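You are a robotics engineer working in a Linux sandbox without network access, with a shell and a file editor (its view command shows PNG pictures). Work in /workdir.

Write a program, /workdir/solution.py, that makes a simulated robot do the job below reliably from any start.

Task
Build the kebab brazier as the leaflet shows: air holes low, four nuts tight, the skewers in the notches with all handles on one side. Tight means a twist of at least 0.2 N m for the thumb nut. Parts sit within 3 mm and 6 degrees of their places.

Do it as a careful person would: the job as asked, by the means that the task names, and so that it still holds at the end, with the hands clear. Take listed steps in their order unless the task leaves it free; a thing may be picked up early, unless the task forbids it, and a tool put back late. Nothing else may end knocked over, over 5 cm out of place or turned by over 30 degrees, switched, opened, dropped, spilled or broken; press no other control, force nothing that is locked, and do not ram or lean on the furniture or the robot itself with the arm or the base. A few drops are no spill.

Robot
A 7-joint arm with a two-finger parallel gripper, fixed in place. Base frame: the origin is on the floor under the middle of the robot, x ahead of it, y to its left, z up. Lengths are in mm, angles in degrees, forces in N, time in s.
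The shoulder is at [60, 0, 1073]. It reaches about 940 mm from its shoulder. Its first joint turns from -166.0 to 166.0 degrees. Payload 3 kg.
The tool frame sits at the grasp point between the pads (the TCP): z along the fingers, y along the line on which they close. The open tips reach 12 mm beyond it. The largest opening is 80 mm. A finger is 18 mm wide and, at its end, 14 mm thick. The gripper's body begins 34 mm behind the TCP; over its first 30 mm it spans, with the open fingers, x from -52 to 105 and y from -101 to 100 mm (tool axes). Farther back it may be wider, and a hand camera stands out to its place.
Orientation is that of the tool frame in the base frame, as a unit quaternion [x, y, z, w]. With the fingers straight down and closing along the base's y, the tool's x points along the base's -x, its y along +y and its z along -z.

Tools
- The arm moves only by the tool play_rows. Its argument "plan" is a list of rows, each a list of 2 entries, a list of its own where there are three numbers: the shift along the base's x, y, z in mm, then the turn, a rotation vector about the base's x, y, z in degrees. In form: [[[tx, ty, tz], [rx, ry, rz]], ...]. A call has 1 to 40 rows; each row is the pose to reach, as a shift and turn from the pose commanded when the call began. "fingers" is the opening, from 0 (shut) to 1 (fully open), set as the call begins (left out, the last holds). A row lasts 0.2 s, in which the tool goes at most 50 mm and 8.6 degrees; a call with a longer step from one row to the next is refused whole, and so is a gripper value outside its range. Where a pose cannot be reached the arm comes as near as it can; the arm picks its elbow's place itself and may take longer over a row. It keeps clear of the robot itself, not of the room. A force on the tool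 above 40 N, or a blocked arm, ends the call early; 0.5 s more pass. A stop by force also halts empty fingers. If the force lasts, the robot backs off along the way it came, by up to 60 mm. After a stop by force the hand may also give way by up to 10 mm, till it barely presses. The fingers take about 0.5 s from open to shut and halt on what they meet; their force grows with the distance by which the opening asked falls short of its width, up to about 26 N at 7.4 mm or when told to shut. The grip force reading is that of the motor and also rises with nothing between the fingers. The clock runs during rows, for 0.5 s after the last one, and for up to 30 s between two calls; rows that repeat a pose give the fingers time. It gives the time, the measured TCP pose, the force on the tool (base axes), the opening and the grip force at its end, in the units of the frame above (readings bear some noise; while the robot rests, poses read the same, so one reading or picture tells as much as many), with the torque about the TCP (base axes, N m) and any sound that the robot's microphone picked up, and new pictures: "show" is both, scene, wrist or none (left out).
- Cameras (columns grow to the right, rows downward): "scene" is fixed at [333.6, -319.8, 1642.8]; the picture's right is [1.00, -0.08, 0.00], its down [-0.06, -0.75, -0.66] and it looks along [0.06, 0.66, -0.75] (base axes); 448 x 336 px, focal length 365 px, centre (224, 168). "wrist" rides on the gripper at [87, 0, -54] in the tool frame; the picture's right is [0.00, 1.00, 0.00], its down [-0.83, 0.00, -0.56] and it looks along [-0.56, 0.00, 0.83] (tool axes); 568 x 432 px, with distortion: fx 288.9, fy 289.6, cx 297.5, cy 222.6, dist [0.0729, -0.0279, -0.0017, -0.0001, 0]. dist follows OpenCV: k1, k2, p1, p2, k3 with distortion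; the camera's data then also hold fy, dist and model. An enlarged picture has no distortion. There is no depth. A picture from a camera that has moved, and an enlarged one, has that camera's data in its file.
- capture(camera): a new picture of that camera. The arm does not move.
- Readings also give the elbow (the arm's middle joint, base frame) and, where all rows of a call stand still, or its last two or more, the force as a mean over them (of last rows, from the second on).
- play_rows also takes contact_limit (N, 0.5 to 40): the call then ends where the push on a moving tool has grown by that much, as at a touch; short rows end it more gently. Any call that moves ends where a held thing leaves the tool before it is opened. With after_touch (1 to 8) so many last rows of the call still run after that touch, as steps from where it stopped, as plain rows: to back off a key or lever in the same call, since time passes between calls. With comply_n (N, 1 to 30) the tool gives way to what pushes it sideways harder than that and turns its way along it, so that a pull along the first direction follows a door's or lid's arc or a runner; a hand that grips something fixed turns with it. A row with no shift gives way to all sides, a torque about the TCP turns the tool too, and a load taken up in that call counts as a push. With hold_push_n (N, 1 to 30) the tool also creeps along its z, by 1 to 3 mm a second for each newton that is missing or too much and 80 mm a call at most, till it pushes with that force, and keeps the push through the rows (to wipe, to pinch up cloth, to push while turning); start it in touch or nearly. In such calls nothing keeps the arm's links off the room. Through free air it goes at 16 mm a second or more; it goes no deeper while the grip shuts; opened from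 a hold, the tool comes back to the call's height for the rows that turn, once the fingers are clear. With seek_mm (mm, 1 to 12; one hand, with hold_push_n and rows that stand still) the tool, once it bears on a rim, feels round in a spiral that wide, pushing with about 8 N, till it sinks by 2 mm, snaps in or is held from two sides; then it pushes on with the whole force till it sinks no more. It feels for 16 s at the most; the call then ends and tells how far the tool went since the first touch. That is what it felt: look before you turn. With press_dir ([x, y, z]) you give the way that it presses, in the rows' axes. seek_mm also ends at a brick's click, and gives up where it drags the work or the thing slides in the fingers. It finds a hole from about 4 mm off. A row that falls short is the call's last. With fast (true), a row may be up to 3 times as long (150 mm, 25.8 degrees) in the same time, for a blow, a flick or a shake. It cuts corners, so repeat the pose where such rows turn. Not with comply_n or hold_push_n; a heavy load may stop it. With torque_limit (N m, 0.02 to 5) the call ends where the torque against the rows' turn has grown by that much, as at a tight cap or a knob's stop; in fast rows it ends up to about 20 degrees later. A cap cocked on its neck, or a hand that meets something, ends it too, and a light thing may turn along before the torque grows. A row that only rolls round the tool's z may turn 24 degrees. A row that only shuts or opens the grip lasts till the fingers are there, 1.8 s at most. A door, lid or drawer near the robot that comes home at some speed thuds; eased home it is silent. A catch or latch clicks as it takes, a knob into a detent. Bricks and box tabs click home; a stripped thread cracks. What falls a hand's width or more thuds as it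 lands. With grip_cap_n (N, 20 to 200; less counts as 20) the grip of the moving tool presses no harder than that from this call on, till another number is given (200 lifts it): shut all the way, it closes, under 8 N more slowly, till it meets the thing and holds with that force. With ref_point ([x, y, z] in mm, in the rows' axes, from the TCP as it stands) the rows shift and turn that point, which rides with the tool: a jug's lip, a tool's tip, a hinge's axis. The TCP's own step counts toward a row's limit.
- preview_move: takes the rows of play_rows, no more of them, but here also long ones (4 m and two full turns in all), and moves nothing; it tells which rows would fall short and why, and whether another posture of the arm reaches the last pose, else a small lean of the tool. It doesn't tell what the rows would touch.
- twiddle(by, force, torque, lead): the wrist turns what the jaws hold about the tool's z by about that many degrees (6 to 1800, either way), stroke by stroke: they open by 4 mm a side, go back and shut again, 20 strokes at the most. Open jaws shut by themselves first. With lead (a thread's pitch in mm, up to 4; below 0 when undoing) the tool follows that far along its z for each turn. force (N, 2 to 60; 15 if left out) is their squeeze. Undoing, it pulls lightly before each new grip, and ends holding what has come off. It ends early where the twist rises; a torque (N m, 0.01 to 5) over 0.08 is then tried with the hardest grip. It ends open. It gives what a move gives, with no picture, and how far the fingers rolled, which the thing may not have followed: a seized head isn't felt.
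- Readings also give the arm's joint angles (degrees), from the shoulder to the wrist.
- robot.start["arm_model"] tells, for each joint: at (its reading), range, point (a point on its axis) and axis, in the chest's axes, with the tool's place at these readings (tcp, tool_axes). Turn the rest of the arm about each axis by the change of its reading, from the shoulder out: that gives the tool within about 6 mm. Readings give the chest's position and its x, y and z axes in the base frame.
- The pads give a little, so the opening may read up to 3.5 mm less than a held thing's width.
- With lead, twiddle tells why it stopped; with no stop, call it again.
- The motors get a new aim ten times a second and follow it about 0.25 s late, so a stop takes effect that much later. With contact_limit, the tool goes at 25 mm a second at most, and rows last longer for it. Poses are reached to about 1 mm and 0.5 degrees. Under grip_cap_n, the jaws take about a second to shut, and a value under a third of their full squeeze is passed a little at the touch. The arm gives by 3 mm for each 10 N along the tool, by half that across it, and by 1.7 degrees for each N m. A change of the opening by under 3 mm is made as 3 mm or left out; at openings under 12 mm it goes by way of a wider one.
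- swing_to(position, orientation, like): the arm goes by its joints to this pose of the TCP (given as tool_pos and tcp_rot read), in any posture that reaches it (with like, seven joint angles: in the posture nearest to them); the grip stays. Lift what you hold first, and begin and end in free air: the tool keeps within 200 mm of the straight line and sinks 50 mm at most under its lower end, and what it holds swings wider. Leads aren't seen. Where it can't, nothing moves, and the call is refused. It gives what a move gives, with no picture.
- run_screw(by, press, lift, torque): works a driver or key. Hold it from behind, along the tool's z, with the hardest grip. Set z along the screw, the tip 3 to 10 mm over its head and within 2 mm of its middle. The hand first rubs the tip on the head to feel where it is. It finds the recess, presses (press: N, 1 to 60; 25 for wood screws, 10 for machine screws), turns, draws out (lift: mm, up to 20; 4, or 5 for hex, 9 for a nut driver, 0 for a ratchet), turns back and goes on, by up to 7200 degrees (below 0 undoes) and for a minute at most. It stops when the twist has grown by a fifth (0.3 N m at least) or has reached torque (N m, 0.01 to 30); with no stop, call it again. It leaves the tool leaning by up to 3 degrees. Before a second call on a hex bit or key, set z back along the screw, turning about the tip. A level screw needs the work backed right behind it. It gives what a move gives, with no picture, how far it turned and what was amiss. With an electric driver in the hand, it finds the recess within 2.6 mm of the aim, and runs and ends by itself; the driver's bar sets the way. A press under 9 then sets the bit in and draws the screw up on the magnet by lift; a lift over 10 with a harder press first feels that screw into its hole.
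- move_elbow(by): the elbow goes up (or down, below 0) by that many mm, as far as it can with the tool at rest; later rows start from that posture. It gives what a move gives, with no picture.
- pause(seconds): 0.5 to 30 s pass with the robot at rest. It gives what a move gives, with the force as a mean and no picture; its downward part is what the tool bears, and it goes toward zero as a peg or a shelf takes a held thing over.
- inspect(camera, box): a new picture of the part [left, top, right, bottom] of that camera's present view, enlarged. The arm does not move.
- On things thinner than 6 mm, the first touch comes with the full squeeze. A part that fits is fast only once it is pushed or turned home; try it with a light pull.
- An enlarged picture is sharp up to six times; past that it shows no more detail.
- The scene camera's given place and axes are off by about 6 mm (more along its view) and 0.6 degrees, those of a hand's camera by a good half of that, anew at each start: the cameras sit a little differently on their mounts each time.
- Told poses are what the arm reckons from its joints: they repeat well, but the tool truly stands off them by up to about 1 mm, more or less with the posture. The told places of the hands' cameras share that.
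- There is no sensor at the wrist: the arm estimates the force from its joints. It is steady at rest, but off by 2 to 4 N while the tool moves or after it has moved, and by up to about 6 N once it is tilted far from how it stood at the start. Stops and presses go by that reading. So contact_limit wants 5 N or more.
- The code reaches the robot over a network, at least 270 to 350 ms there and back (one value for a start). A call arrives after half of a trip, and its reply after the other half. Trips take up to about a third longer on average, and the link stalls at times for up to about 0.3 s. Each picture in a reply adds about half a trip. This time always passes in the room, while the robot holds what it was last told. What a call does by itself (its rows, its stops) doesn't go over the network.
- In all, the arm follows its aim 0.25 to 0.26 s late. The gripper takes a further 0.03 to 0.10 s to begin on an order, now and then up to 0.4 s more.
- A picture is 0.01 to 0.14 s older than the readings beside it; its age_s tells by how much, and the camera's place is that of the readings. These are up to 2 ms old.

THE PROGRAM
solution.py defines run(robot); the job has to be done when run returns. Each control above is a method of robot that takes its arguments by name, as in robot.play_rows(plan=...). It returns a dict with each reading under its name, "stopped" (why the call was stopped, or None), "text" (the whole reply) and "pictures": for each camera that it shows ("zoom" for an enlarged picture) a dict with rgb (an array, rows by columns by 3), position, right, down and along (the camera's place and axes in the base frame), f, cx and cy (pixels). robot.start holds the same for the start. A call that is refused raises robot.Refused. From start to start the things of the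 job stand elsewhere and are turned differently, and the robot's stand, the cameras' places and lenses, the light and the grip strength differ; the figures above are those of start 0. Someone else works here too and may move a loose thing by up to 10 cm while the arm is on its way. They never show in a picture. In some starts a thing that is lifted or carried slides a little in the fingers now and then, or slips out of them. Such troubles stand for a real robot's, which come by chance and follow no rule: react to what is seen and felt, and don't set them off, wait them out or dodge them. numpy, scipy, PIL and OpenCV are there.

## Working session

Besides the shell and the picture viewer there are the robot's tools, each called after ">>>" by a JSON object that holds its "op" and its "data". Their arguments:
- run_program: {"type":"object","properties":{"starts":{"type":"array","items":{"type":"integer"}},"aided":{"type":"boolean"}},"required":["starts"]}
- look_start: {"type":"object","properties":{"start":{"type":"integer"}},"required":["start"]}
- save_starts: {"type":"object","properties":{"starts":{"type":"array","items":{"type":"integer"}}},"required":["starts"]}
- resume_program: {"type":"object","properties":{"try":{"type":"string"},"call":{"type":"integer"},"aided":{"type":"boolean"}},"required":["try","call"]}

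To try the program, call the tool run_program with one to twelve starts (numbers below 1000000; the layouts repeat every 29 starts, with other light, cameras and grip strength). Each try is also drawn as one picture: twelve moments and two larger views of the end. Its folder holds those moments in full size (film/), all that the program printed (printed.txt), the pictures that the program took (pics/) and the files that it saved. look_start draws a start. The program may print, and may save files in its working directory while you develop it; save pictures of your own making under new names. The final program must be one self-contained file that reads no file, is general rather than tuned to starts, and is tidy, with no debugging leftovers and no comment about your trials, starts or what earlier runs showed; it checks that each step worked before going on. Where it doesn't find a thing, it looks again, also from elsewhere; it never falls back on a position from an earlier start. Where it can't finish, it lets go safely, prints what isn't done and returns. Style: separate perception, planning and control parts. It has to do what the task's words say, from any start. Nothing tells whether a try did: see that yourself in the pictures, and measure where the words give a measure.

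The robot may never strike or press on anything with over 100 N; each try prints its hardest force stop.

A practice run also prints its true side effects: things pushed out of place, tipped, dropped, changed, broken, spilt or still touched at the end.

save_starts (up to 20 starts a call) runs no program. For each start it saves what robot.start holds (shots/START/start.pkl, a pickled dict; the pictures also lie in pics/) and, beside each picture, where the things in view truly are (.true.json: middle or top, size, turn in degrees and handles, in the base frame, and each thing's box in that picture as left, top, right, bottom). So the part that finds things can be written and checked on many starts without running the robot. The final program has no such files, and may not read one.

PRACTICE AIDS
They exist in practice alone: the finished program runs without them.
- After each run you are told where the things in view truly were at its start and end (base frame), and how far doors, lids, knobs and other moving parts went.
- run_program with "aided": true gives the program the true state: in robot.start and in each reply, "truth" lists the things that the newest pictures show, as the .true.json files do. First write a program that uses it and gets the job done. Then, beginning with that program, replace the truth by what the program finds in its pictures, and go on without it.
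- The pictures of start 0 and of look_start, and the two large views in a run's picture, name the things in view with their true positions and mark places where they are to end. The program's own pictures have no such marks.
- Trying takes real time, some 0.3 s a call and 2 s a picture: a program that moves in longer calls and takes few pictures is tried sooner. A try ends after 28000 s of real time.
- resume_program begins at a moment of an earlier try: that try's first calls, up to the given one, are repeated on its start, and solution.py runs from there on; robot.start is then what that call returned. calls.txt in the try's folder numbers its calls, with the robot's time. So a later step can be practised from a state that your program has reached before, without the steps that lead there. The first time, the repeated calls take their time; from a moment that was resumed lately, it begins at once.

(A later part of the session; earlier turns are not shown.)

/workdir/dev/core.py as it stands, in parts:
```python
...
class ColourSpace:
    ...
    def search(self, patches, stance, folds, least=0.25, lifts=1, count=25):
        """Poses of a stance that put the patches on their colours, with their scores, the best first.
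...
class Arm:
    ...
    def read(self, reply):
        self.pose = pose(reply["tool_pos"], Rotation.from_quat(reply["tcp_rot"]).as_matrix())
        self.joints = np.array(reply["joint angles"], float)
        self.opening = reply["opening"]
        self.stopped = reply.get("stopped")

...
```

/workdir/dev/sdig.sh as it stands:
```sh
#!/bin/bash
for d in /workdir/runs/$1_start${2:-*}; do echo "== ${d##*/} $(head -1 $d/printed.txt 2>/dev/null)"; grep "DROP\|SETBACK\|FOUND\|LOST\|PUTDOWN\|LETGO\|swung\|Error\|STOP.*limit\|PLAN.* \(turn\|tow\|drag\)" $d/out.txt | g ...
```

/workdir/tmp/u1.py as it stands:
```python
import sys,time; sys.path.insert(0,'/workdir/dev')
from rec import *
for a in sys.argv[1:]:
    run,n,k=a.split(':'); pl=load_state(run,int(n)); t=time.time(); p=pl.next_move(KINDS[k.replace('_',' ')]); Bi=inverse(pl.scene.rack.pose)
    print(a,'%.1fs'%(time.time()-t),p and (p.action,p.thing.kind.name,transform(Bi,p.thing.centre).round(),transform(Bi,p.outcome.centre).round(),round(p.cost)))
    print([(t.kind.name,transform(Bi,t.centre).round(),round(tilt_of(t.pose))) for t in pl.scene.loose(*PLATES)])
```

```bash
cd /workdir && cat dev/tail_log.py; tail -5 runs/044_start122/out.txt | cut -c1-1500; grep -n "skewer" runs/044_start122/out.txt | cut -c1-220 | tail -50
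```

```text
import pickle, time, traceback, sys
LOG=open('out.txt','w'); REC=dict(shots=[],events=[]); G={}
np.set_printoptions(suppress=True,precision=1,linewidth=220)
def P(*a): print('%4.0f'%G.get('clock',0),*a,file=LOG,flush=True)
NAMES={'post':'corner post','rail':'notched rail','grate':'coal grate','skewer':'short skewer','long plate':'long plate','short plate':'short plate','nut':'thumb nut'}
def terr(kind,frame):
    T=[t for t in G.get('truth') or [] if t['name']==NAMES.get(kind.name)]
    if not T: return ''
    c=transform(frame,kind.middle); t=min(T,key=lambda t:np.linalg.norm(c-t['centre']))
    return 'ERR %s yaw %.1f tilt %.0f/%s'%(c-t['centre'],wrap(yaw_of(frame)-t['yaw']-(90 if kind is SKEWER else 0),360/kind.folds),tilt_of(frame),t.get('tilt'))
def six(a,b):
    d=inverse(a)@b; return np.r_[d[:3,3],rotation_between(np.eye(4),d)]
class Spy:
    def __init__(s,r): s.r=r; s.start=r.start; s.Refused=r.Refused; s.n=0
    def __getattr__(s,name):
        f=getattr(s.r,name)
        def call(**k):
            s.n+=1; rep=f(**k); G['clock']=rep.get('clock',G.get('clock',0)); G['n']=s.n; G['rep']=rep
            if name in('capture','inspect'): G['truth']=rep.get('truth')
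            if name=='twiddle': P('  twiddle',k,'rolled',rep.get('fingers rolled'),'z %.1f'%(rep['tool_pos'][2]-740),rep['stopped'])
            elif rep.get('stopped') and 'contact_limit' not in k: P('  STOP',name,rep['stopped'],np.array(rep['tool_pos']))
            if 'thud' in rep['text'] or 'crack' in rep['text']: P('  SOUND',[l for l in rep['text'].split('\n') if 'thud' in l or 'crack' in l])
            return rep
        return call
def wrapm(cls,name,before=None,after=None):
    f=getattr(cls,name) if isinstance(cls,type) else globals()[name]
    def g(*a,**k):
        if before: before(*a,**k)
        r=f(*a,**k)
        if after: after(r,*a,**k)
        return r
    if isinstance(cls,type): setattr(cls,name,g)
    else: globals()[name]=g
def snap(sc): return [(t.kind.name,t.pose.copy(),t.carrier and t.carrier.kind.name) for t in sc.things]
def ev(what,thing,fit,sc=None,**k): REC['events'].append(dict(what=what,shot=len(REC['shots'])-1,kind=thing.kind.name,guess=thing.pose.copy(),fit=tuple(fit),scene=sc and snap(sc),**k))
def pitch(t): return round(np.degrees(np.arctan2(t[2,0],-t[2,2])))
def pd(p): return 'w%d x%d p%d r%d>p%d r%d t%d'%(p.grip.width,p.grip.tool[0,3],pitch(p.pick.tool),roll_of(p.pick.tool),pitch(p.place.tool),roll_of(p.place.tool),tilt_of(p.place.frame))
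def state(sc,eye):
    T=sc.things+sc.lost
    return dict(things=snap(sc),lost=[(t.kind.name,t.pose,None) for t in sc.lost],extra=[dict(fallen=t.fallen,tight=t.tight,home=t.home) for t in T],ground=sc.ground,table=sc.table,corr=eye.correction,bal=eye.balance,mount=eye.mount)
def on_shot(r,eye,*a):
    G['eye']=eye; REC['shots'].append(dict(n=G['n'],pic={k:v for k,v in r.picture.items() if k!='rgb'},tool=r.tool,opening=r.opening,truth=G.get('truth')))
def on_plan(h,p):
    pickle.dump(state(h.scene,h.eye),open('state%d.pkl'%G['n'],'wb'))
    Bi=inverse(h.scene.base.pose); G['Bi']=Bi
    P('PLAN #%d'%G['n'],p.action,p.thing.kind.name,transform(Bi,p.thing.pose[:3,3]).round(),'->',transform(Bi,p.place.frame[:3,3]).round(),pd(p),'cost %.0f'%p.cost,'open',p.pick.opening,p.place.opening)
def on_look(b,t):
    st=state(b.scene,b.eye); st['suspect']=(t.kind.name,t.pose,t.fallen,b.scene.things.index(t) if t in b.scene.things else None); pickle.dump(st,open('state%d.pkl'%G['n'],'wb'))
def on_review(sc,views,t):
    REC.setdefault('reviews',[]).append(dict(shots=[s['n'] for s in REC['shots'][-len(views):]],scene=snap(sc),lost=[(x.kind.name,x.pose) for x in sc.lost],suspect=(t.kind.name,t.pose.copy(),sc.things.index(t) if t in sc.things else None),ground=sc.ground)); G['quiet']=True; P('REVIEW #%d'%G['n'],t.kind.name)
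def on_settle(r,sc,t,frame,views):
    G['truth']=[x for s in REC['shots'][-len(views):] for x in s['truth'] or []]
    P('  FOUND',t.kind.name,transform(inverse(sc.base.pose),t.centre).round(),'tilt %.0f'%tilt_of(t.pose),t.carrier and t.carrier.kind.name,terr(t.kind,t.pose))
wrapm(Eye,'shoot',after=on_shot)
wrapm(Handler,'carry_out',before=on_plan)
wrapm(None,'track_standing',after=lambda r,sc,t,v,s,held=None:(ev('standing',t,r,sc,held=held and (held.frames,held.halves)),P('  chk' if G.get('quiet') else '  see #%d'%G['n'],t.kind.name,'%d/%d'%r[1:],six(t.pose,r.pose)[[0,1,3,5]],terr(t.kind,r.pose))))
for _n in('track_base','track_holder'): wrapm(None,_n,after=lambda r,sc,c,v,g,held=NOTHING,asides=():(ev('base',c,r,sc,held=(held.frames,held.halves)),P('  '+c.kind.name,'#%d'%G['n'],'%d/%d'%r[1:],six(c.pose,r.pose)[[0,1,5]])))
wrapm(None,'review',before=on_review,after=lambda r,sc,v,t:(G.update(quiet=False),sc.lost and P('  LOST',[x.kind.name for x in sc.lost],[(x['centre'],x.get('tilt')) for s in REC['shots'][-len(v):][:1] for x in s['truth'] or [] if x['name']==NAMES[sc.lost[0].kind.name]])))
wrapm(None,'settle',after=on_settle)
wrapm(None,'seek_fallen',after=lambda r,sc,k,*a:P('  seek',k.name,'%d/%d'%r[1:]))
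wrapm(Builder,'look_into',before=on_look)
wrapm(None,'track_held',after=lambda r,sc,t,v,tool,*a:(ev('held',t,r),P('  held #%d'%G['n'],'%d/%d'%r[1:],six(tool,r.pose@inverse(t.pose)@tool),terr(t.kind,r.pose))))
wrapm(Handler,'inspect',before=lambda h,t:P('  inspect',terr(t.kind,t.pose)))
wrapm(Handler,'lower',after=lambda r,h,tool,push:P('  lower',push,'gap %.1f'%r,'F',np.array(G['rep']['wrist_force']),'o',h.arm.opening,(h.arm.stopped or '')[:30]))
wrapm(Arm,'feel',after=lambda r,a,w:P('  feel',G['rep'].get('the tool went since the first touch'),(a.stopped or '')[17:70]))
wrapm(Handler,'grasp',after=lambda r,h,p:P('  grasped',h.arm.opening))
_adv=Builder.advance
def _advance(b,step):
    try: _adv(b,step)
    except Setback as s:
        P('SETBACK #%d'%G['n'],s,[transform(inverse(b.scene.base.pose),t.centre).round() for t in s.suspects[:2]]); raise
Builder.advance=_advance
wrapm(Handler,'put_down',before=lambda h:P('PUTDOWN #%d'%G['n'],h.held.kind.name))
wrapm(Handler,'let_go',before=lambda h:P('LETGO #%d'%G['n'],h.held.kind.name))
wrapm(None,'has_swung',after=lambda r,*a:r and P('  swung'))
def final_report(sc,T):
    Bi=inverse(sc.base.pose); out=[]
    for kind in STEPS:
        for t in T or []:
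            if t['name']==NAMES[kind.name]:
                c=transform(Bi,t['centre']); e=min((c-transform(s,kind.middle) for s in SEATS[kind]),key=np.linalg.norm); out.append('%s %.1f t%s'%(kind.name[:5],np.linalg.norm(e),t.get('tilt')))
    P('FINAL',out)
plain_run=run
def run(robot):
    t0=time.process_time()
    try: plain_run(Spy(robot))
    except Exception: P(traceback.format_exc()); raise
    finally:
        P('END cpu %.0f'%(time.process_time()-t0))
        if 'eye' in G: REC.update(corr=G['eye'].correction,bal=G['eye'].balance)
        REC['start']={k:v for k,v in robot.start.items()}; pickle.dump(REC,open('rec.pkl','wb'))
2070   see #1086 skewer 441/563 [ 2.1 -1.   0.   0.4] ERR [-0.6  0.4  0.3] yaw -89.6 tilt 0/90
2070   see #1086 skewer 451/559 [ 1.5 -0.2  0.   0.1] ERR [0.3 0.6 0.3] yaw 0.2 tilt 0/0
2070   see #1086 skewer 450/561 [ 1.3 -0.6  0.  -0. ] ERR [0.3 0.4 0.3] yaw -0.0 tilt 0/0
2070   see #1086 skewer 430/528 [-0.3 -0.3  0.   0.3] ERR [0.4 0.1 0.3] yaw 0.4 tilt 0/0
2070 END cpu 193
500:1825   chk skewer 101/317 [ 2.1 -1.2  0.   0.1] ERR [ 82.1 -80.3  -2.7] yaw 177.9 tilt 0/132
501:1825   chk skewer 132/496 [ 2.  -1.2  0.  -0.3] ERR [ 108.8 -107.4   -2.7] yaw 177.5 tilt 0/132
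502:1825   chk skewer 402/460 [ 0. -0.  0. -0.] ERR [0.2 1.2 0.3] yaw 5.9 tilt 2/75
503:1825   FOUND skewer [197. -94.   6.] tilt 2 None ERR [0.2 1.2 0.3] yaw 5.9 tilt 2/75
504:1825 PLAN #947 seat skewer [197. -94.   6.] -> [-38. -24.  89.] w16 x-70 p2 r0>p0 r0 t0 cost 6 open 36.0 25.0
505:1834   see #950 skewer 118/128 [-0.9 -0.  -0.   0.1] ERR [-0.4  0.5  0.3] yaw 5.9 tilt 2/75
506:1836   see #952 skewer 144/158 [-0.5 -0.2 -0.   0.1] ERR [-0.5 -0.   0.3] yaw 6.0 tilt 2/75
508:1847 DROP skewer 4.2
509:1850 SETBACK #960 the skewer slipped out [array([  92., -137.,  142.])]
510:1872 REVIEW #973 skewer
512:1872   seek skewer 348/409
513:1872   chk skewer 11/434 [-0.2 -5.   0.  -0.1] ERR [ 59.1 -27.4   0.3] yaw 6.9 tilt 2/72
514:1872   chk skewer 95/317 [-3.3  1.7  0.   0.1] ERR [ 22.1 -28.6  -2.7] yaw 178.0 tilt 0/132
515:1872   chk skewer 118/381 [-0.7 -5.   0.  -0. ] ERR [ 55.6 -58.5  -2.7] yaw 177.9 tilt 0/132
516:1872   chk skewer 138/460 [-0.4  3.5  0.   0.6] ERR [ 76.6 -79.1  -2.7] yaw 178.6 tilt 0/132
517:1872   chk skewer 149/476 [-0.2  3.3  0.   0.4] ERR [ 17.7 113.9  83.3] yaw 2.3 tilt 0/72
518:1872   chk skewer 335/408 [ 0. -0.  0. -0.] ERR [-0.2 -0.1  0.3] yaw 5.5 tilt 2/72
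519:1872   FOUND skewer [ 141. -117.    6.] tilt 2 None ERR [-0.2 -0.1  0.3] yaw 5.5 tilt 2/72
520:1872 PLAN #973 seat skewer [ 141. -117.    6.] -> [-38. -24.  89.] w16 x-70 p-11 r0>p-13 r0 t0 cost 38 open 36.0 25.0
521:1880   see #976 skewer 120/131 [-0.3 -0.2  0.  -0.1] ERR [-0.3 -0.5  0.3] yaw 5.4 tilt 2/72
522:1883   see #978 skewer 116/143 [-0.3 -0.1 -0.   0. ] ERR [-0.4 -0.7  0.3] yaw 5.4 tilt 2/72
527:1907   see #992 skewer 112/126 [ 1.5 -0.7  0.   0.5] ERR [0.2 0.  0.3] yaw -80.6 tilt 0/90
528:1907 PLAN #992 seat skewer [309. -31.  24.] -> [  0. -24.  89.] w16 x-70 p0 r0>p0 r0 t0 cost 3 open 26.0 25.0
529:1912   see #995 skewer 126/135 [-1.  -0.5  0.  -0. ] ERR [-0.5 -1.   0.8] yaw 0.4 tilt 0/0
530:1914   see #997 skewer 139/160 [-0.1 -0.2  0.   0. ] ERR [-0.3 -1.2  0.8] yaw 0.4 tilt 0/0
535:1939   see #1011 skewer 130/141 [1.2 0.1 0.  0.2] ERR [0.3 0.5 0.3] yaw 0.1 tilt 0/0
536:1939 PLAN #1011 seat skewer [352. -28.  24.] -> [ 38. -24.  89.] w16 x-70 p0 r0>p0 r0 t0 cost 2 open 36.0 25.0
537:1944   see #1014 skewer 127/135 [-0.5 -0.8  0.  -0. ] ERR [-0.3  0.1  0.8] yaw 0.4 tilt 0/0
538:1946   see #1016 skewer 142/159 [-0.4 -0.   0.  -0. ] ERR [-0.6 -0.3  0.8] yaw 0.4 tilt 0/0
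543:1971   see #1030 skewer 132/142 [ 1.  -0.5  0.  -0. ] ERR [0.4 0.1 0.3] yaw -0.1 tilt 0/0
544:1971 PLAN #1030 seat skewer [456. -64.   6.] -> [ 76. -24.  89.] w5 x5 p-15 r0>p-13 r0 t0 cost 26 open 25.0 18.0
545:1977   see #1033 skewer 118/128 [-0.5  4.1 -0.1  1.8] ERR [ 0.3 -1.4  0.3] yaw 0.1 tilt 2/2
546:1980   see #1035 skewer 163/184 [ 0.2 -0.4  0.  -0.2] ERR [-0.1 -1.3  0.3] yaw -0.2 tilt 2/2
549:1989 SETBACK #1040 the skewer slipped out [array([459., -63.,  55.])]
550:2012 REVIEW #1054 skewer
551:2012   skewer rest #1054 755/979 [-8.5  0.3 -0. ]
552:2012   seek skewer 374/465
553:2012   chk skewer 329/466 [ 1.9  3.5  0.  -0.1] ERR [4.5 5.1 0.3] yaw -0.2 tilt 2/15
554:2012   chk skewer 0/0 [0. 0. 0. 0.] ERR [ 26.2 -27.2   0.3] yaw -0.1 tilt 0/0
555:2012   chk skewer 375/464 [-0.  0. -0.  0.] ERR [ 0.1 -0.8  0.3] yaw -0.2 tilt 2/15
556:2012   FOUND skewer [464. -72.   6.] tilt 2 None ERR [ 0.1 -0.8  0.3] yaw -0.2 tilt 2/15
557:2012 PLAN #1054 seat skewer [464. -72.   6.] -> [ 76. -24.  89.] w5 x5 p-23 r0>p-21 r0 t0 cost 27 open 25.0 18.0
558:2020   see #1057 skewer 95/115 [ 0.1  1.1 -0.   0.5] ERR [ 0.9 -1.6  0.3] yaw 0.3 tilt 2/15
559:2023   see #1059 skewer 155/172 [ 0.1 -0.7  0.  -0.4] ERR [ 0.3 -1.2  0.3] yaw -0.1 tilt 2/15
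564:2050   see #1073 skewer 130/130 [-0.1 -0.4  0.   0.3] ERR [1.  0.  0.3] yaw 0.3 tilt 0/0
570:2070   see #1086 skewer 410/554 [ 2.2 -0.3  0.   0.5] ERR [ 0.1  0.8 -2.7] yaw 178.5 tilt 0/130
571:2070   see #1086 skewer 441/563 [ 2.1 -1.   0.   0.4] ERR [-0.6  0.4  0.3] yaw -89.6 tilt 0/90
572:2070   see #1086 skewer 451/559 [ 1.5 -0.2  0.   0.1] ERR [0.3 0.6 0.3] yaw 0.2 tilt 0/0
573:2070   see #1086 skewer 450/561 [ 1.3 -0.6  0.  -0. ] ERR [0.3 0.4 0.3] yaw -0.0 tilt 0/0
574:2070   see #1086 skewer 430/528 [-0.3 -0.3  0.   0.3] ERR [0.4 0.1 0.3] yaw 0.4 tilt 0/0
```

View /workdir/runs/044_start122/film.png

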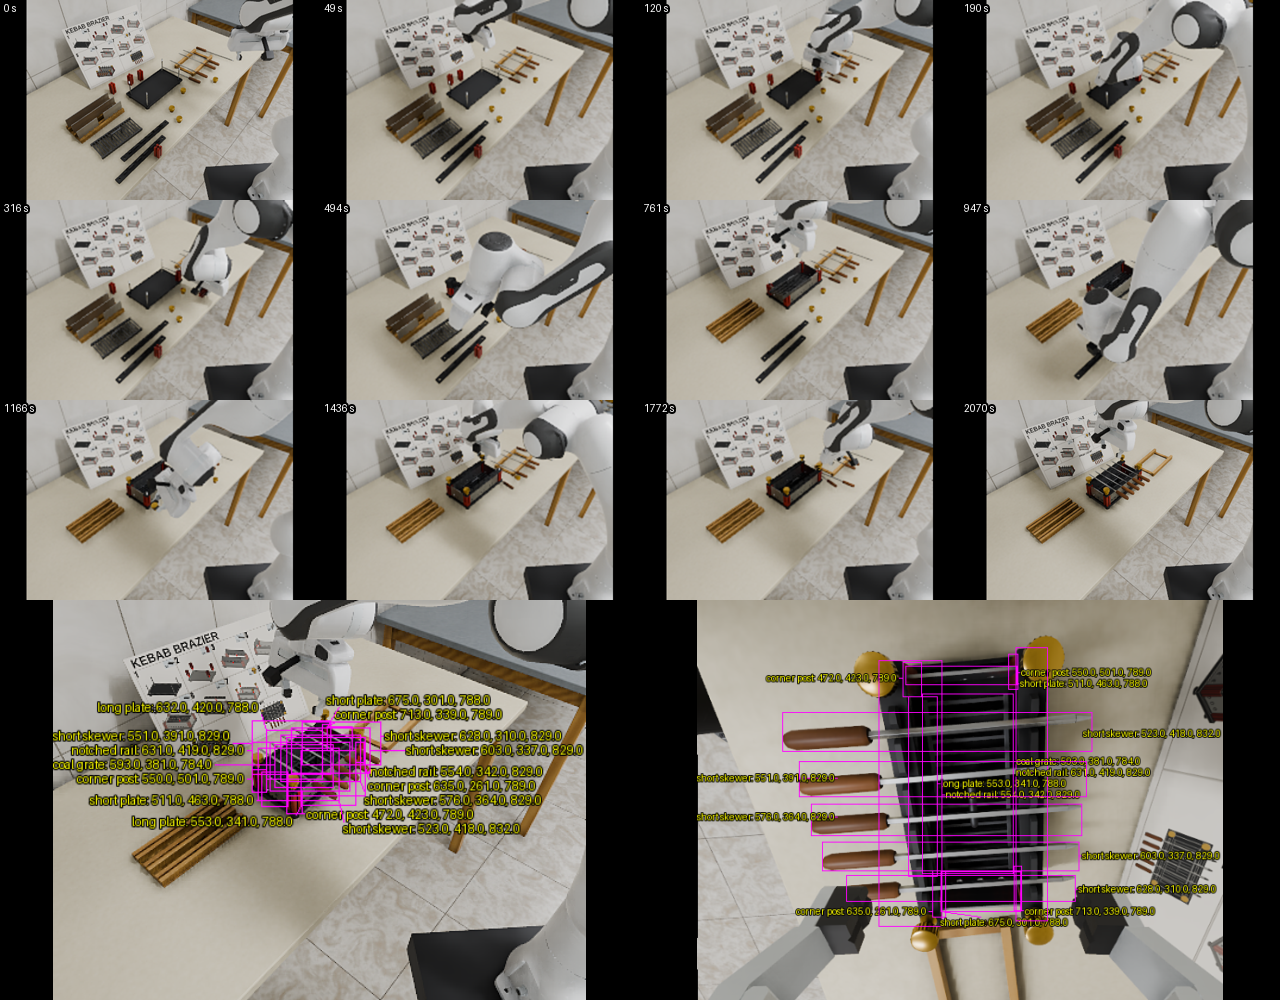

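```bash
cd /workdir && cp -r src tmp/src_ctx12_start && cat tmp/m1.py; dev/sdig.sh 044 125; dev/sdig.sh 044 127; dev/sdig.sh 044 124; grep -n "lower" runs/044_start122/out.txt | tail -12 | cut -c1-120
```

```text
import sys; sys.path.insert(0,'/workdir/dev')
from rec import *
tiles=[]
for a in sys.argv[1:]:
    run,i,j=(a.split(':')+['0'])[:3]; R=Rec(run); r=R.d['reviews'][int(i)]
    tiles.append(cv2.resize(R.shot(r['shots'][int(j)]).picture['rgb'],None,fx=.9,fy=.9,interpolation=cv2.INTER_AREA))
while len(tiles)%3: tiles.append(tiles[0]*0)
Image.fromarray(np.vstack([np.hstack(tiles[k:k+3]) for k in range(0,len(tiles),3)])).save('/workdir/tmp/a.png')

== 044_start125 Not done: no long plate can be taken. FOUND long plate [-333 101 22] None 88/90; SETBACK #166 no long plate can be taken [([-333., 101., 22])];

== 044_start127 Not done: no long plate can be taken. PLAN #121 tow long plate [-348 71 5] -> [-340 53 5] w3 x0 p0 r2>p0 r2 t2; FOUND long plate [-321 38 38] None 52/52; SETBACK #192 no long plate can be taken [([-321., 38., 38])];

== 044_start124 Not done: no long plate can be taken.
 299 DROP long plate 4.2 | FOUND long plate [-282 -159 31] None 4/14; FOUND short plate [-354 1 35] rack 4/7; SETBACK #175 the fingers did not close on the long plate [([-282., -159., 31])]; SETBACK #193 the long plate is not where it was [([-295., -1., 29])]; FOUND short plate [-309 -225 11] None 73/7; swung; SETBACK #257 the long plate does not go in [([ 0., 0., 50])]; PUTDOWN #257 long plate; LETGO #355 long plate; FOUND skewer [ 165 -138 6] None 2/2; SETBACK #395 no long plate can be taken [([-294., 98., 35]), ([-300., 55., 27])]; FOUND long plate [-294 98 35] rack 6/7;
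372:1361   lower 6 gap 6.5 F [0.  0.8 2.6] o 24.8 stopped in row 5: the force on
381:1403   lower 6 gap -0.7 F [-0.1  0.8  1.4] o 25.0 stopped in row 6: the force on
390:1436   lower 6 gap 6.4 F [-0.5  0.7  2.7] o 25.2 stopped in row 4: the force on
439:1562   lower 6 gap -2.5 F [0.1 0.6 0.9] o 24.6 
451:1638   lower 6 gap -1.7 F [0.2 1.4 2.7] o 24.6 stopped in row 6: the force on
463:1703   lower 6 gap -1.4 F [ 1.3 -0.4  2.2] o 24.6 stopped in row 6: the force on
477:1764   lower 6 gap 6.4 F [0.1 0.2 2.8] o 25.0 stopped in row 4: the force on
486:1795   lower 6 gap -0.7 F [0.6 0.1 5.8] o 14.7 
525:1903   lower 6 gap 0.1 F [-1.9  0.   6.2] o 14.7 
533:1935   lower 6 gap -0.7 F [0.  0.  5.2] o 14.7 
541:1967   lower 6 gap -0.2 F [1.  0.4 6.1] o 14.9 
562:2046   lower 6 gap -0.0 F [-0.5 -0.4  2.1] o 4.2 stopped in row 7: the force on
```

```bash
cd /workdir && python3 tmp/m1.py 044_start125:0:0 044_start125:0:1 044_start125:0:3 044_start127:1:0 044_start127:1:1 044_start127:1:3 044_start124:0:0 044_start124:0:1 044_start124:0:2; python3 tmp/u1.py 044_start125:166:long_plate 044_start127:192:long_plate; sed -n 480,490p runs/044_start122/out.txt | cut -c1-150
```

```text
044_start125:166:long_plate 5.3s None
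[('short plate', array([-63., -42.,  35.]), 0), ('short plate', array([ 64., -42.,  35.]), 1), ('long plate', array([ 4., 12., 22.]), 88)]
044_start127:192:long_plate 0.3s None
[('short plate', array([-63., -45.,  35.]), 6), ('short plate', array([ 64., -45.,  35.]), 6), ('long plate', array([ 14., -22.,  38.]), 52)]
1768 PLAN #912 tighten nut [115. -55.  92.] -> [115. -55.  92.] w26 x0 p0 r0>p0 r0 t0 cost 0 open 39.0 39.0
1768 PLAN #912 seat skewer [167. -30.   6.] -> [-76. -24.  89.] w16 x-90 p-11 r0>p-13 r0 t0 cost 39 open 31.0 29.0
1773   see #915 skewer 95/117 [-0.7 -0.2  0.  -0. ] ERR [-0.1  0.3 -0.7] yaw -177.9 tilt 2/132
1775   see #917 skewer 84/120 [-0.3  0.3 -0.   0.2] ERR [-0.6  0.3 -0.7] yaw -177.7 tilt 2/132
1781   grasped 14.7
1790   base #925 160/216 [-0.   0.5 -0.1]
1795   lower 6 gap -0.7 F [0.6 0.1 5.8] o 14.7 
1799   inspect ERR [ -1.4  -0.6 -54.7] yaw 179.1 tilt 0/132
1799   see #931 skewer 71/108 [ 0.  -1.   0.  -0.3] ERR [-0.7 -1.3 -2.7] yaw 177.8 tilt 0/132
1799 PLAN #931 seat skewer [189. -95.   6.] -> [-38. -24.  89.] w16 x-70 p-4 r0>p-6 r0 t0 cost 5 open 36.0 25.0
1803   see #934 skewer 36/128 [-0.8 -4.6 -0.   0.4] ERR [-2.8  2.2  0.3] yaw 3.2 tilt 2/75
```

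View /workdir/tmp/a.png

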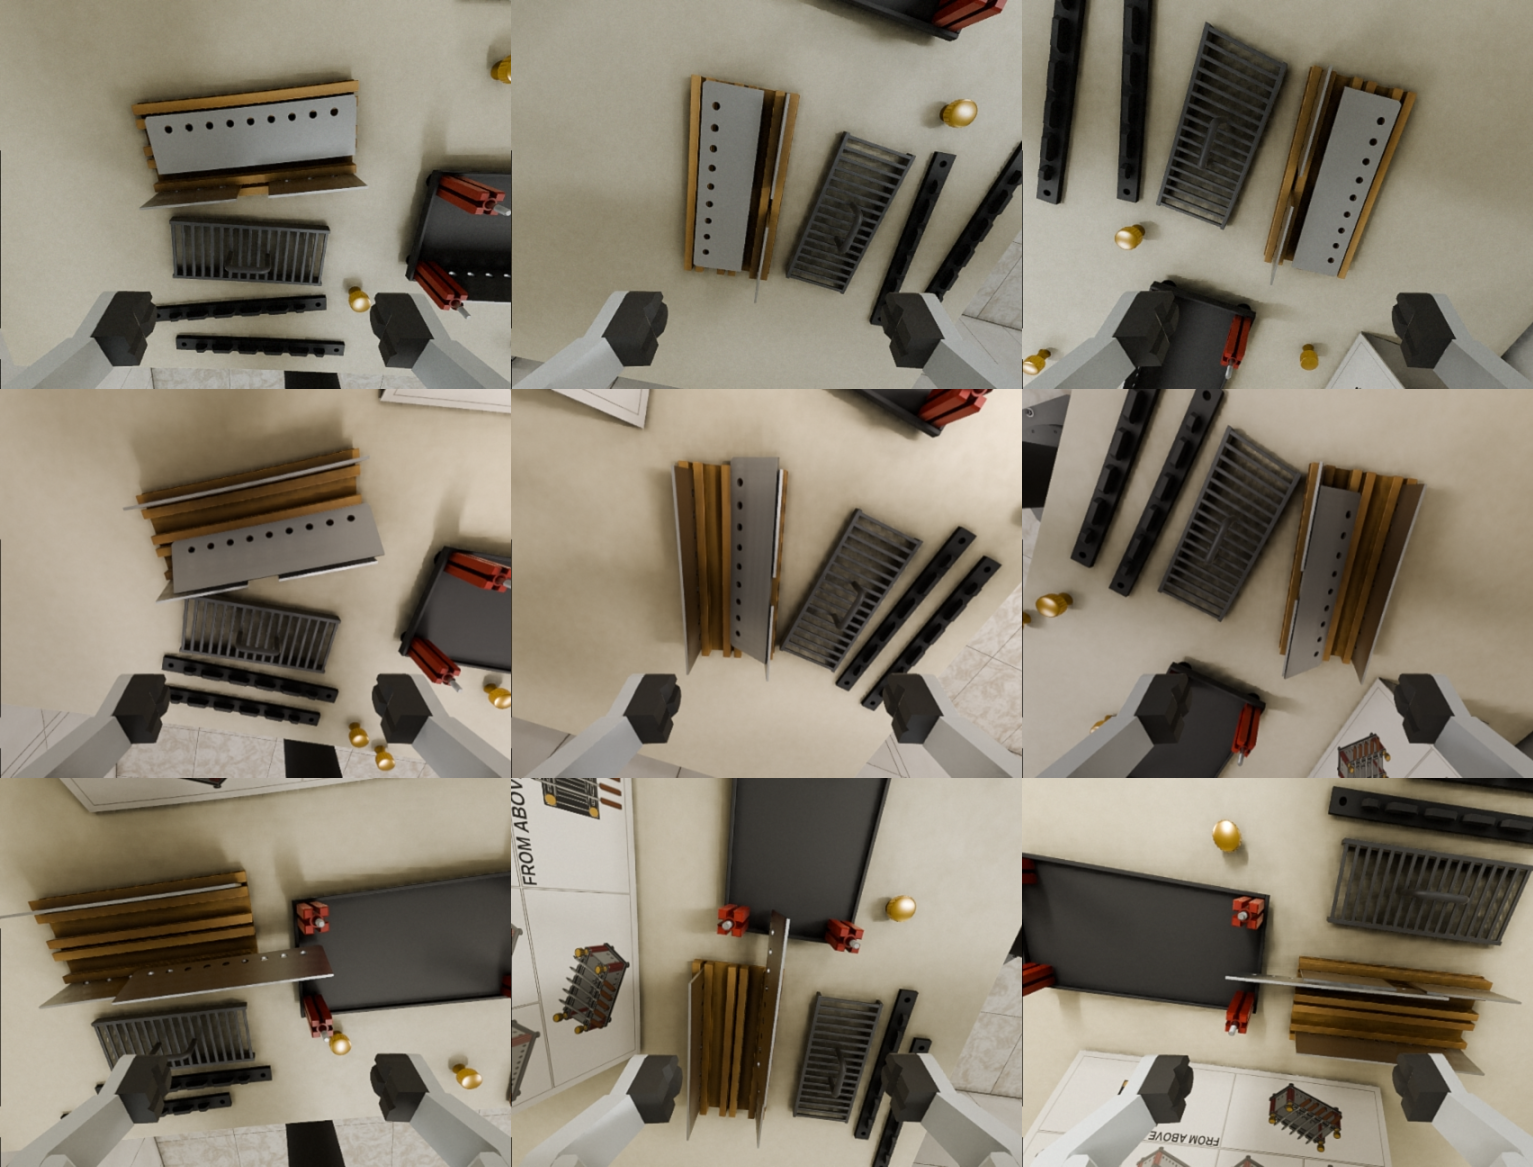

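```bash
cd /workdir && python3 - <<'E'
import glob,re
rows=[]
for f in sorted(glob.glob('runs/0[234]*/out.txt')):
    L=open(f).read().split('\n'); art=False; tg=None
    for i,l in enumerate(L):
        if 'grasped' in l: art=False; tg=int(l.split()[0])
        if ' DROP ' in l: art=True
        m=re.search(r'SETBACK #\d+ the (.*) slipped out',l)
        if m and not art and tg is not None:
            k=m.group(1); fo=next((x for x in L[i:i+60] if 'FOUND '+k in x or 'LOST' in x),'')
            fo=re.sub(r'ERR.*tilt','',fo); fo=re.sub(r'\s+',' ',fo.split(k,1)[-1])[:48]
            rows.append((k,f[5:].split('/')[0].replace('start',''),int(l.split()[0])-tg,fo.replace('.','')))
for k in ('long plate','short plate','rail','grate','nut'):
    print(k); print('; '.join('%s %ds%s'%r[1:] for r in rows if r[0]==k))
E
```

```text
long plate
025_18 2s; 027_12 1s; 029_3 2s [-317 141 30] tilt 0 rack 0/0; 039_76 1s [-320 83 35] tilt 0 None 0/5; 042_97 3s [-325 82 35] tilt 6 rack 6/7; 044_125 3s [-333 101 22] tilt 88 None 88/90; 044_127 3s [-321 38 38] tilt 52 None 52/52
short plate
029_15 5s [-199 44 22] tilt 92 None 92/90; 037_38 2s [-392 31 35] tilt 0 None 0/7; 040_71 2s [-206 16 35] tilt 7 rack 7/7; 040_71 103s [-207 40 24] tilt 92 None 92/90
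rail
027_3 5s; 040_62 6s [-271 -168 9] tilt 0 None 0/0; 040_73 1s [-310 -223 9] tilt 0 None 0/0; 040_87 5s [-288 -143 9] tilt 0 None 0/0; 040_87 5s [-256 -133 9] tilt 0 None 0/0; 042_100 5s [-337 -146 9] tilt 0 None 0/0; 044_120 8s [ -61 -134 9] tilt 0 None 0/0
grate
042_97 6s [-234 -45 38] tilt 7 None 7/7
nut
027_15 6s; 037_31 2s [ -92 -190 13] tilt 0 None ; 037_31 5s [ 336 -167 13] tilt 0 None ; 039_77 3s [ -30 -200 12] tilt 73 None ; 039_77 9s'] []; 040_73 5s [ -72 -115 13] tilt 0 None 0/0; 040_77 5s [ -16 -208 25] tilt 169 None ; 042_100 5s [ 27 -132 13] tilt 0 None ; 042_95 10s [-197 -90 24] tilt 175 None ; 042_96 1s [-84 171 13] tilt 0 None ; 042_97 1s [ 215 -156 13] tilt 0 None ; 042_98 6s [ 149 -133 13] tilt 0 None ; 044_122 7s [-165 -146 13] tilt 0 None 
```

```bash
cd /workdir && cat src/35_search.py; sed -n 95,219p src/30_camera.py; cat tmp/r2.py
```

```text
# ----------------------------------------------------------------------------
# Perception: finding things by the colours that several pictures agree on
# ----------------------------------------------------------------------------

def spread_out(points, count):
    """Some of the points, as far from each other as may be."""
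    chosen = [int(np.linalg.norm(points - points.mean(0), axis=1).argmin())]
    gaps = np.full(len(points), np.inf)
    while len(chosen) < min(count, len(points)):
        gaps = np.minimum(gaps, np.linalg.norm(points - points[chosen[-1]], axis=1))
        chosen.append(int(gaps.argmax()))
    return points[chosen]


def probe_points(patch, margin=7.0, count=30):
    """Points within a coloured solid and points just beside it, as seen from above."""
    within = patch.grown(-3).skin(4.0)
    skin = patch.skin(3.0)
    around = (skin[:, None] + margin * np.array([heading(way) for way in range(0, 360, 45)])).reshape(-1, 3)
    beside = around[cKDTree(skin[:, :2]).query(around[:, :2])[0] > margin - 1]
    return spread_out(within, count), spread_out(beside, count)


class ColourSpace:
    """How much each point over the table looks like a colour, as a mean over the pictures that show it."""

    STOREY = 4.0

    def __init__(self, views, centre, reach, height=104.0, cell=2.5, known=(), quorum=0.5):
        self.views = views
        self.known = list(known)
        self.origin = np.array(centre, float) - (reach, reach, 0)
        self.step = np.array([cell, cell, self.STOREY])
        self.shape = np.array([2 * reach / cell + 1, 2 * reach / cell + 1, height / self.STOREY + 1]).astype(int)
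        self.volumes = {}
        self.coverage = np.maximum(self.gather([view.clear() for view in views], 20.0), 20.0 * quorum).astype(np.uint8)

    def gather(self, images, gain, divisor=None):
        volume = np.zeros(self.shape[::-1], np.uint8)
        for storey in range(self.shape[2]):
            plane = np.c_[np.diag(self.step)[:, :2], self.origin + UP * storey * self.STOREY]
            total = np.zeros(self.shape[1::-1], np.float32)
            for view, image in zip(self.views, images):
                mapping = view.matrix @ inverse(view.pose)[:3] @ np.vstack([plane, UP])
                total += cv2.warpPerspective(image, mapping, tuple(self.shape[:2]),
                                             flags=cv2.INTER_LINEAR | cv2.WARP_INVERSE_MAP)
            volume[storey] = np.clip(total * gain / (1 if divisor is None else divisor[storey]), 0, 255)
        return volume

    def volume(self, colour):
        """The likeness to a colour, less what the known things of that colour account for."""
        if colour not in self.volumes:
            known = Solid.union(thing.solid.grown(2) for thing in self.known
                                if thing.kind is LEAFLET or colour in thing.kind.colours)
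            images = [view.measured(colour.likeness) * view.clear() * (1 - view.mask(known)) for view in self.views]
            self.volumes[colour] = self.gather(images, 255 * 20.0, self.coverage)
        return self.volumes[colour]

    def cells(self, points):
        cells = np.clip(np.rint((points - self.origin) / self.step).astype(int), 0, self.shape - 1)
        return (cells[..., 2] * self.shape[1] + cells[..., 1]) * self.shape[0] + cells[..., 0]

    def search(self, patches, stance, folds, least=0.25, lifts=1, count=25):
        """Poses of a stance that put the patches on their colours, with their scores, the best first.

        It is tried at so many lifts, two storeys apart.
        """
        solids = [patch.solid.at(stance) for patch in patches]
        probes = [probe_points(solid, 3 * self.step[0]) for solid in solids]
        anchor = probes[0][0][0]
        storey = int(np.clip(round(anchor[2] / self.STOREY), 0, self.shape[2] - 1))
        seeds = np.argwhere(self.volume(patches[0].colour)[storey::2][:lifts] > 100)[:, ::-1] * (1, 1, 2)
        seeds = seeds[(seeds[:, 0] + 3 * seeds[:, 1]) % (1 + min(len(seeds) // 3000, 4)) == 0] * self.step + self.origin
        to_anchor = shift(-anchor[0], -anchor[1])
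        radius = np.linalg.norm((probes[0][1] - anchor)[:, :2], axis=1).max()
        yaws = np.arange(0, 360 / folds, np.degrees(1.6 * self.step[0] / radius))
        middle = self.origin + self.step * (self.shape // 2) * (1, 1, 0)
        starts = self.cells(seeds)[:, None] - self.cells(middle)
        scores = np.zeros((len(yaws), len(seeds)))
        for (index, yaw), (patch, sides) in product(enumerate(yaws), zip(patches, probes)):
            for sign, points in zip((1, -1), sides):
                cells = starts + self.cells(transform(level_pose(*middle, yaw) @ to_anchor, points))
                scores[index] += sign * self.volume(patch.colour).take(cells, mode="clip").mean(1)
        best, turns, found = scores.max(0) / 255 / len(patches), yaws[scores.argmax(0)], []
        while len(best) and best.max() > least and len(found) < count:
            index = best.argmax()
            frame = level_pose(*seeds[index], turns[index]) @ to_anchor
            found.append((float(best[index]), frame @ stance))
            best[solids[0].at(frame).grown(6).contains(seeds + UP * anchor[2])] = 0
            best[index] = 0
        return found
    sides = [np.roll(flat, -1, 0) - flat for flat in flats]
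    outwards = [unit(np.c_[side[:, 1], -side[:, 0]]) for side in sides]
    points, normals, owners = [np.zeros((0, 3))], [np.zeros((0, 2))], [np.zeros(0)]
    for index, (corners, side) in enumerate(zip(rims, sides)):
        run = np.r_[0, np.cumsum(np.linalg.norm(side, axis=1))]
        marks = np.arange(min(spacing, run[-1]) / 2, run[-1], spacing)
        first = np.clip(np.searchsorted(run, marks) - 1, 0, None)
        start, end = corners[first], np.roll(corners, -1, 0)[first]
        share = ((marks - run[first]) / np.diff(run)[first])[:, None]
        share = share / end[:, 2:] / (share / end[:, 2:] + (1 - share) / start[:, 2:])
        points.append(start + (end - start) * share)
        normals.append(outwards[index][first])
        owners.append(np.full(len(marks), index))
    points, normals, owners = map(np.concatenate, (points, normals, owners))
    pixels = view.pixels(points)
    keep = sample(view.clear(), pixels[:, None] + normals[:, None] * [[-3], [3]]).min(1, initial=1) > 0.99
    for index, (flat, outward) in enumerate(zip(flats, outwards)):
        keep &= (owners == index) | np.any((pixels + 2.5 * normals) @ outward.T > np.sum(flat * outward, 1), axis=1)
    keep[keep] = ~others.hides(view.position, transform(view.pose, points[keep]), 1.0)
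    return transform(inverse(to_camera), points[keep]), pixels[keep], normals[keep]


def find_edges(view, colour, pixels, normals, reach):
    """How far along each normal the colour ends, in pixels; NaN where no edge shows."""
    if not len(pixels):
        return np.zeros(0)
    steps = np.arange(-np.ceil(reach) - 4, np.ceil(reach) + 4.1, 0.5)
    lines = pixels[:, None] + normals[:, None] * steps[None, :, None]
    if colour is MIRROR:
        slopes = gaussian_filter1d(sample(view.cue(logarithm), lines), 2.0, axis=1, order=1)
        drop = 7.0 * np.linalg.norm(slopes + 1.5 * (slopes - slopes.mean(2, keepdims=True)), axis=2)
    else:
        drop = -6.5 * gaussian_filter1d(sample(view.cue(colour.contrast), lines), 2.0, axis=1, order=1)
    usable = minimum_filter1d(sample(view.clear(), lines), 9, axis=1) > 0.99
    peaks = usable & (np.abs(steps) <= reach) & (drop >= np.roll(drop, 1, 1)) & (drop >= np.roll(drop, -1, 1))
    strength = np.where(peaks, drop, 0) * (1 - 0.4 * np.abs(steps) / reach)
    best = np.clip(strength.argmax(1), 8, len(steps) - 9)
    rows = np.arange(len(best))[:, None]
    found = strength.max(1) > 0.12

    # Colour ratios are not linear in the blur, so the edge itself is placed by plain intensity.
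    window = sample(view.rgb, lines)[rows, best[:, None] + np.arange(-8, 9)]
    contrast = unit(window[:, 2:5].mean(1) - window[:, 12:15].mean(1))
    slope = -gaussian_filter1d(np.einsum("nsc,nc->ns", window, contrast), 1.4, axis=1, order=1)
    peak = slope[:, 5:12].argmax(1) + 5
    before, at, after = slope[rows, peak[:, None] + np.arange(-1, 2)].T
    fraction = np.clip(0.5 * (before - after) / np.minimum(before - 2 * at + after, -1e-6), -1, 1)
    return np.where(found, steps[best] + 0.5 * (peak - 8 + fraction), np.nan)


Edges = namedtuple("Edges", "points pixels normals")


class Fit(namedtuple("Fit", "pose count tried")):
    """A pose, with the number of outline points that agree with it and of those that should show."""

    @property
    def support(self):
        return self.count / max(self.tried, 1)


def merit(fit):
    return fit.count * fit.support ** 2


def match_outline(view, features, frame, reach, others=NOTHING):
    """The edges near the expected outlines, and the number of outline points that were tried."""
    matches, tried = [], 0
    for feature in features:
        points, pixels, normals = outline(view, feature.shape, frame, others)
        offsets = find_edges(view, feature.colour, pixels, normals, reach)
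        good = np.isfinite(offsets)
        matches.append((points[good], (pixels + normals * offsets[:, None])[good], normals[good]))
        tried += len(points)
    return Edges(*map(np.vstack, zip(*matches))), tried


def edge_errors(view, to_camera, edges):
    return np.sum((view.pixels(transform(to_camera, edges.points)) - edges.pixels) * edges.normals, axis=1)


def robust_solve(errors, start, spread, scale, rounds=4):
    """Gauss-Newton with outliers weighted down and a prior of that spread about zero."""
    values = np.array(start, float)
    prior = 1.0 / np.asarray(spread, float) ** 2
    error = errors(values)
    jacobian = np.stack([(errors(values + 0.01 * axis) - error) / 0.01 for axis in np.eye(len(values))], 1)
    for _ in range(rounds):
        weighted = jacobian.T / (1 + (error / scale) ** 2) ** 2 / max(scale, 1.0) ** 2
        values -= np.linalg.solve(weighted @ jacobian + np.diag(prior), weighted @ error + prior * values)
        error = errors(values)
    return values


def fit_pose(views, features, guess, spread, search, pivot=np.eye(4), others=NOTHING):
    """Refine a thing's pose from its outlines.

    spread is the expected error of the guess along and about the axes of pivot (a frame on the
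    thing), 0 where it is exact. search is how far off, in mm, the outline may lie at first.
    """
    spread = np.asarray(spread, float)
    free = spread > 0

    def moved(values):
        step = np.zeros(6)
        step[free] = values
        return guess @ pivot @ nudge(step) @ inverse(pivot)

    def errors(values):
        frame = moved(values)
        return np.concatenate([edge_errors(view, camera @ frame, edges)
                               for view, camera, (edges, _) in zip(views, cameras, matches)])

    cameras = [inverse(view.pose) for view in views]
    grains = [view.pixel_size(transform(guess, pivot[:3, 3])) for view in views]
    finest = min(grains, default=1.0)
    values = np.zeros(free.sum())
    for reach in np.geomspace(max(search / finest, 3.0), 2.5, 2 + int(np.log2(1 + search / finest))):
        matches = [match_outline(view, features, moved(values), max(reach * finest / grain, 2.5), others)
                   for view, grain in zip(views, grains)]
        tried = sum(count for _, count in matches)
        if sum(len(edges.points) for edges, _ in matches) < 6:
            return Fit(guess, 0, tried)
        values = robust_solve(errors, values, spread[free], max(0.55 * reach, 0.8))
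    return Fit(moved(values), int(np.sum(np.abs(errors(values)) < max(1.2, 0.7 / finest))), tried)
import sys; sys.path.insert(0,'/workdir/dev')
from rec import *
np.set_printoptions(suppress=True,precision=1)
for a in sys.argv[1:]:
    run,ix=a.split(':'); R=Rec(run)
    for i in (range(len(R.d['reviews'])) if ix=='all' else map(int,ix.split(','))):
        sc,views,t,truth=review_case(R,i); before={x:x.pose.copy() for x in sc.things+sc.lost+[t]}; t0=time.time(); review(sc,views,t)
        print(run,i,t.kind.name,'%.0fs'%(time.time()-t0),'lost',[x.kind.name for x in sc.lost],*['| %s %s t%.0f %s'%(x.kind.name,x.carrier and x.carrier.kind.name,tilt_of(x.pose),terr(x.kind,x.pose,truth) if x.kind in STEPS else distance(x.pose,before[x])) for x in sc.things if x is t or distance(x.pose,before[x])>1.5],flush=True)
```

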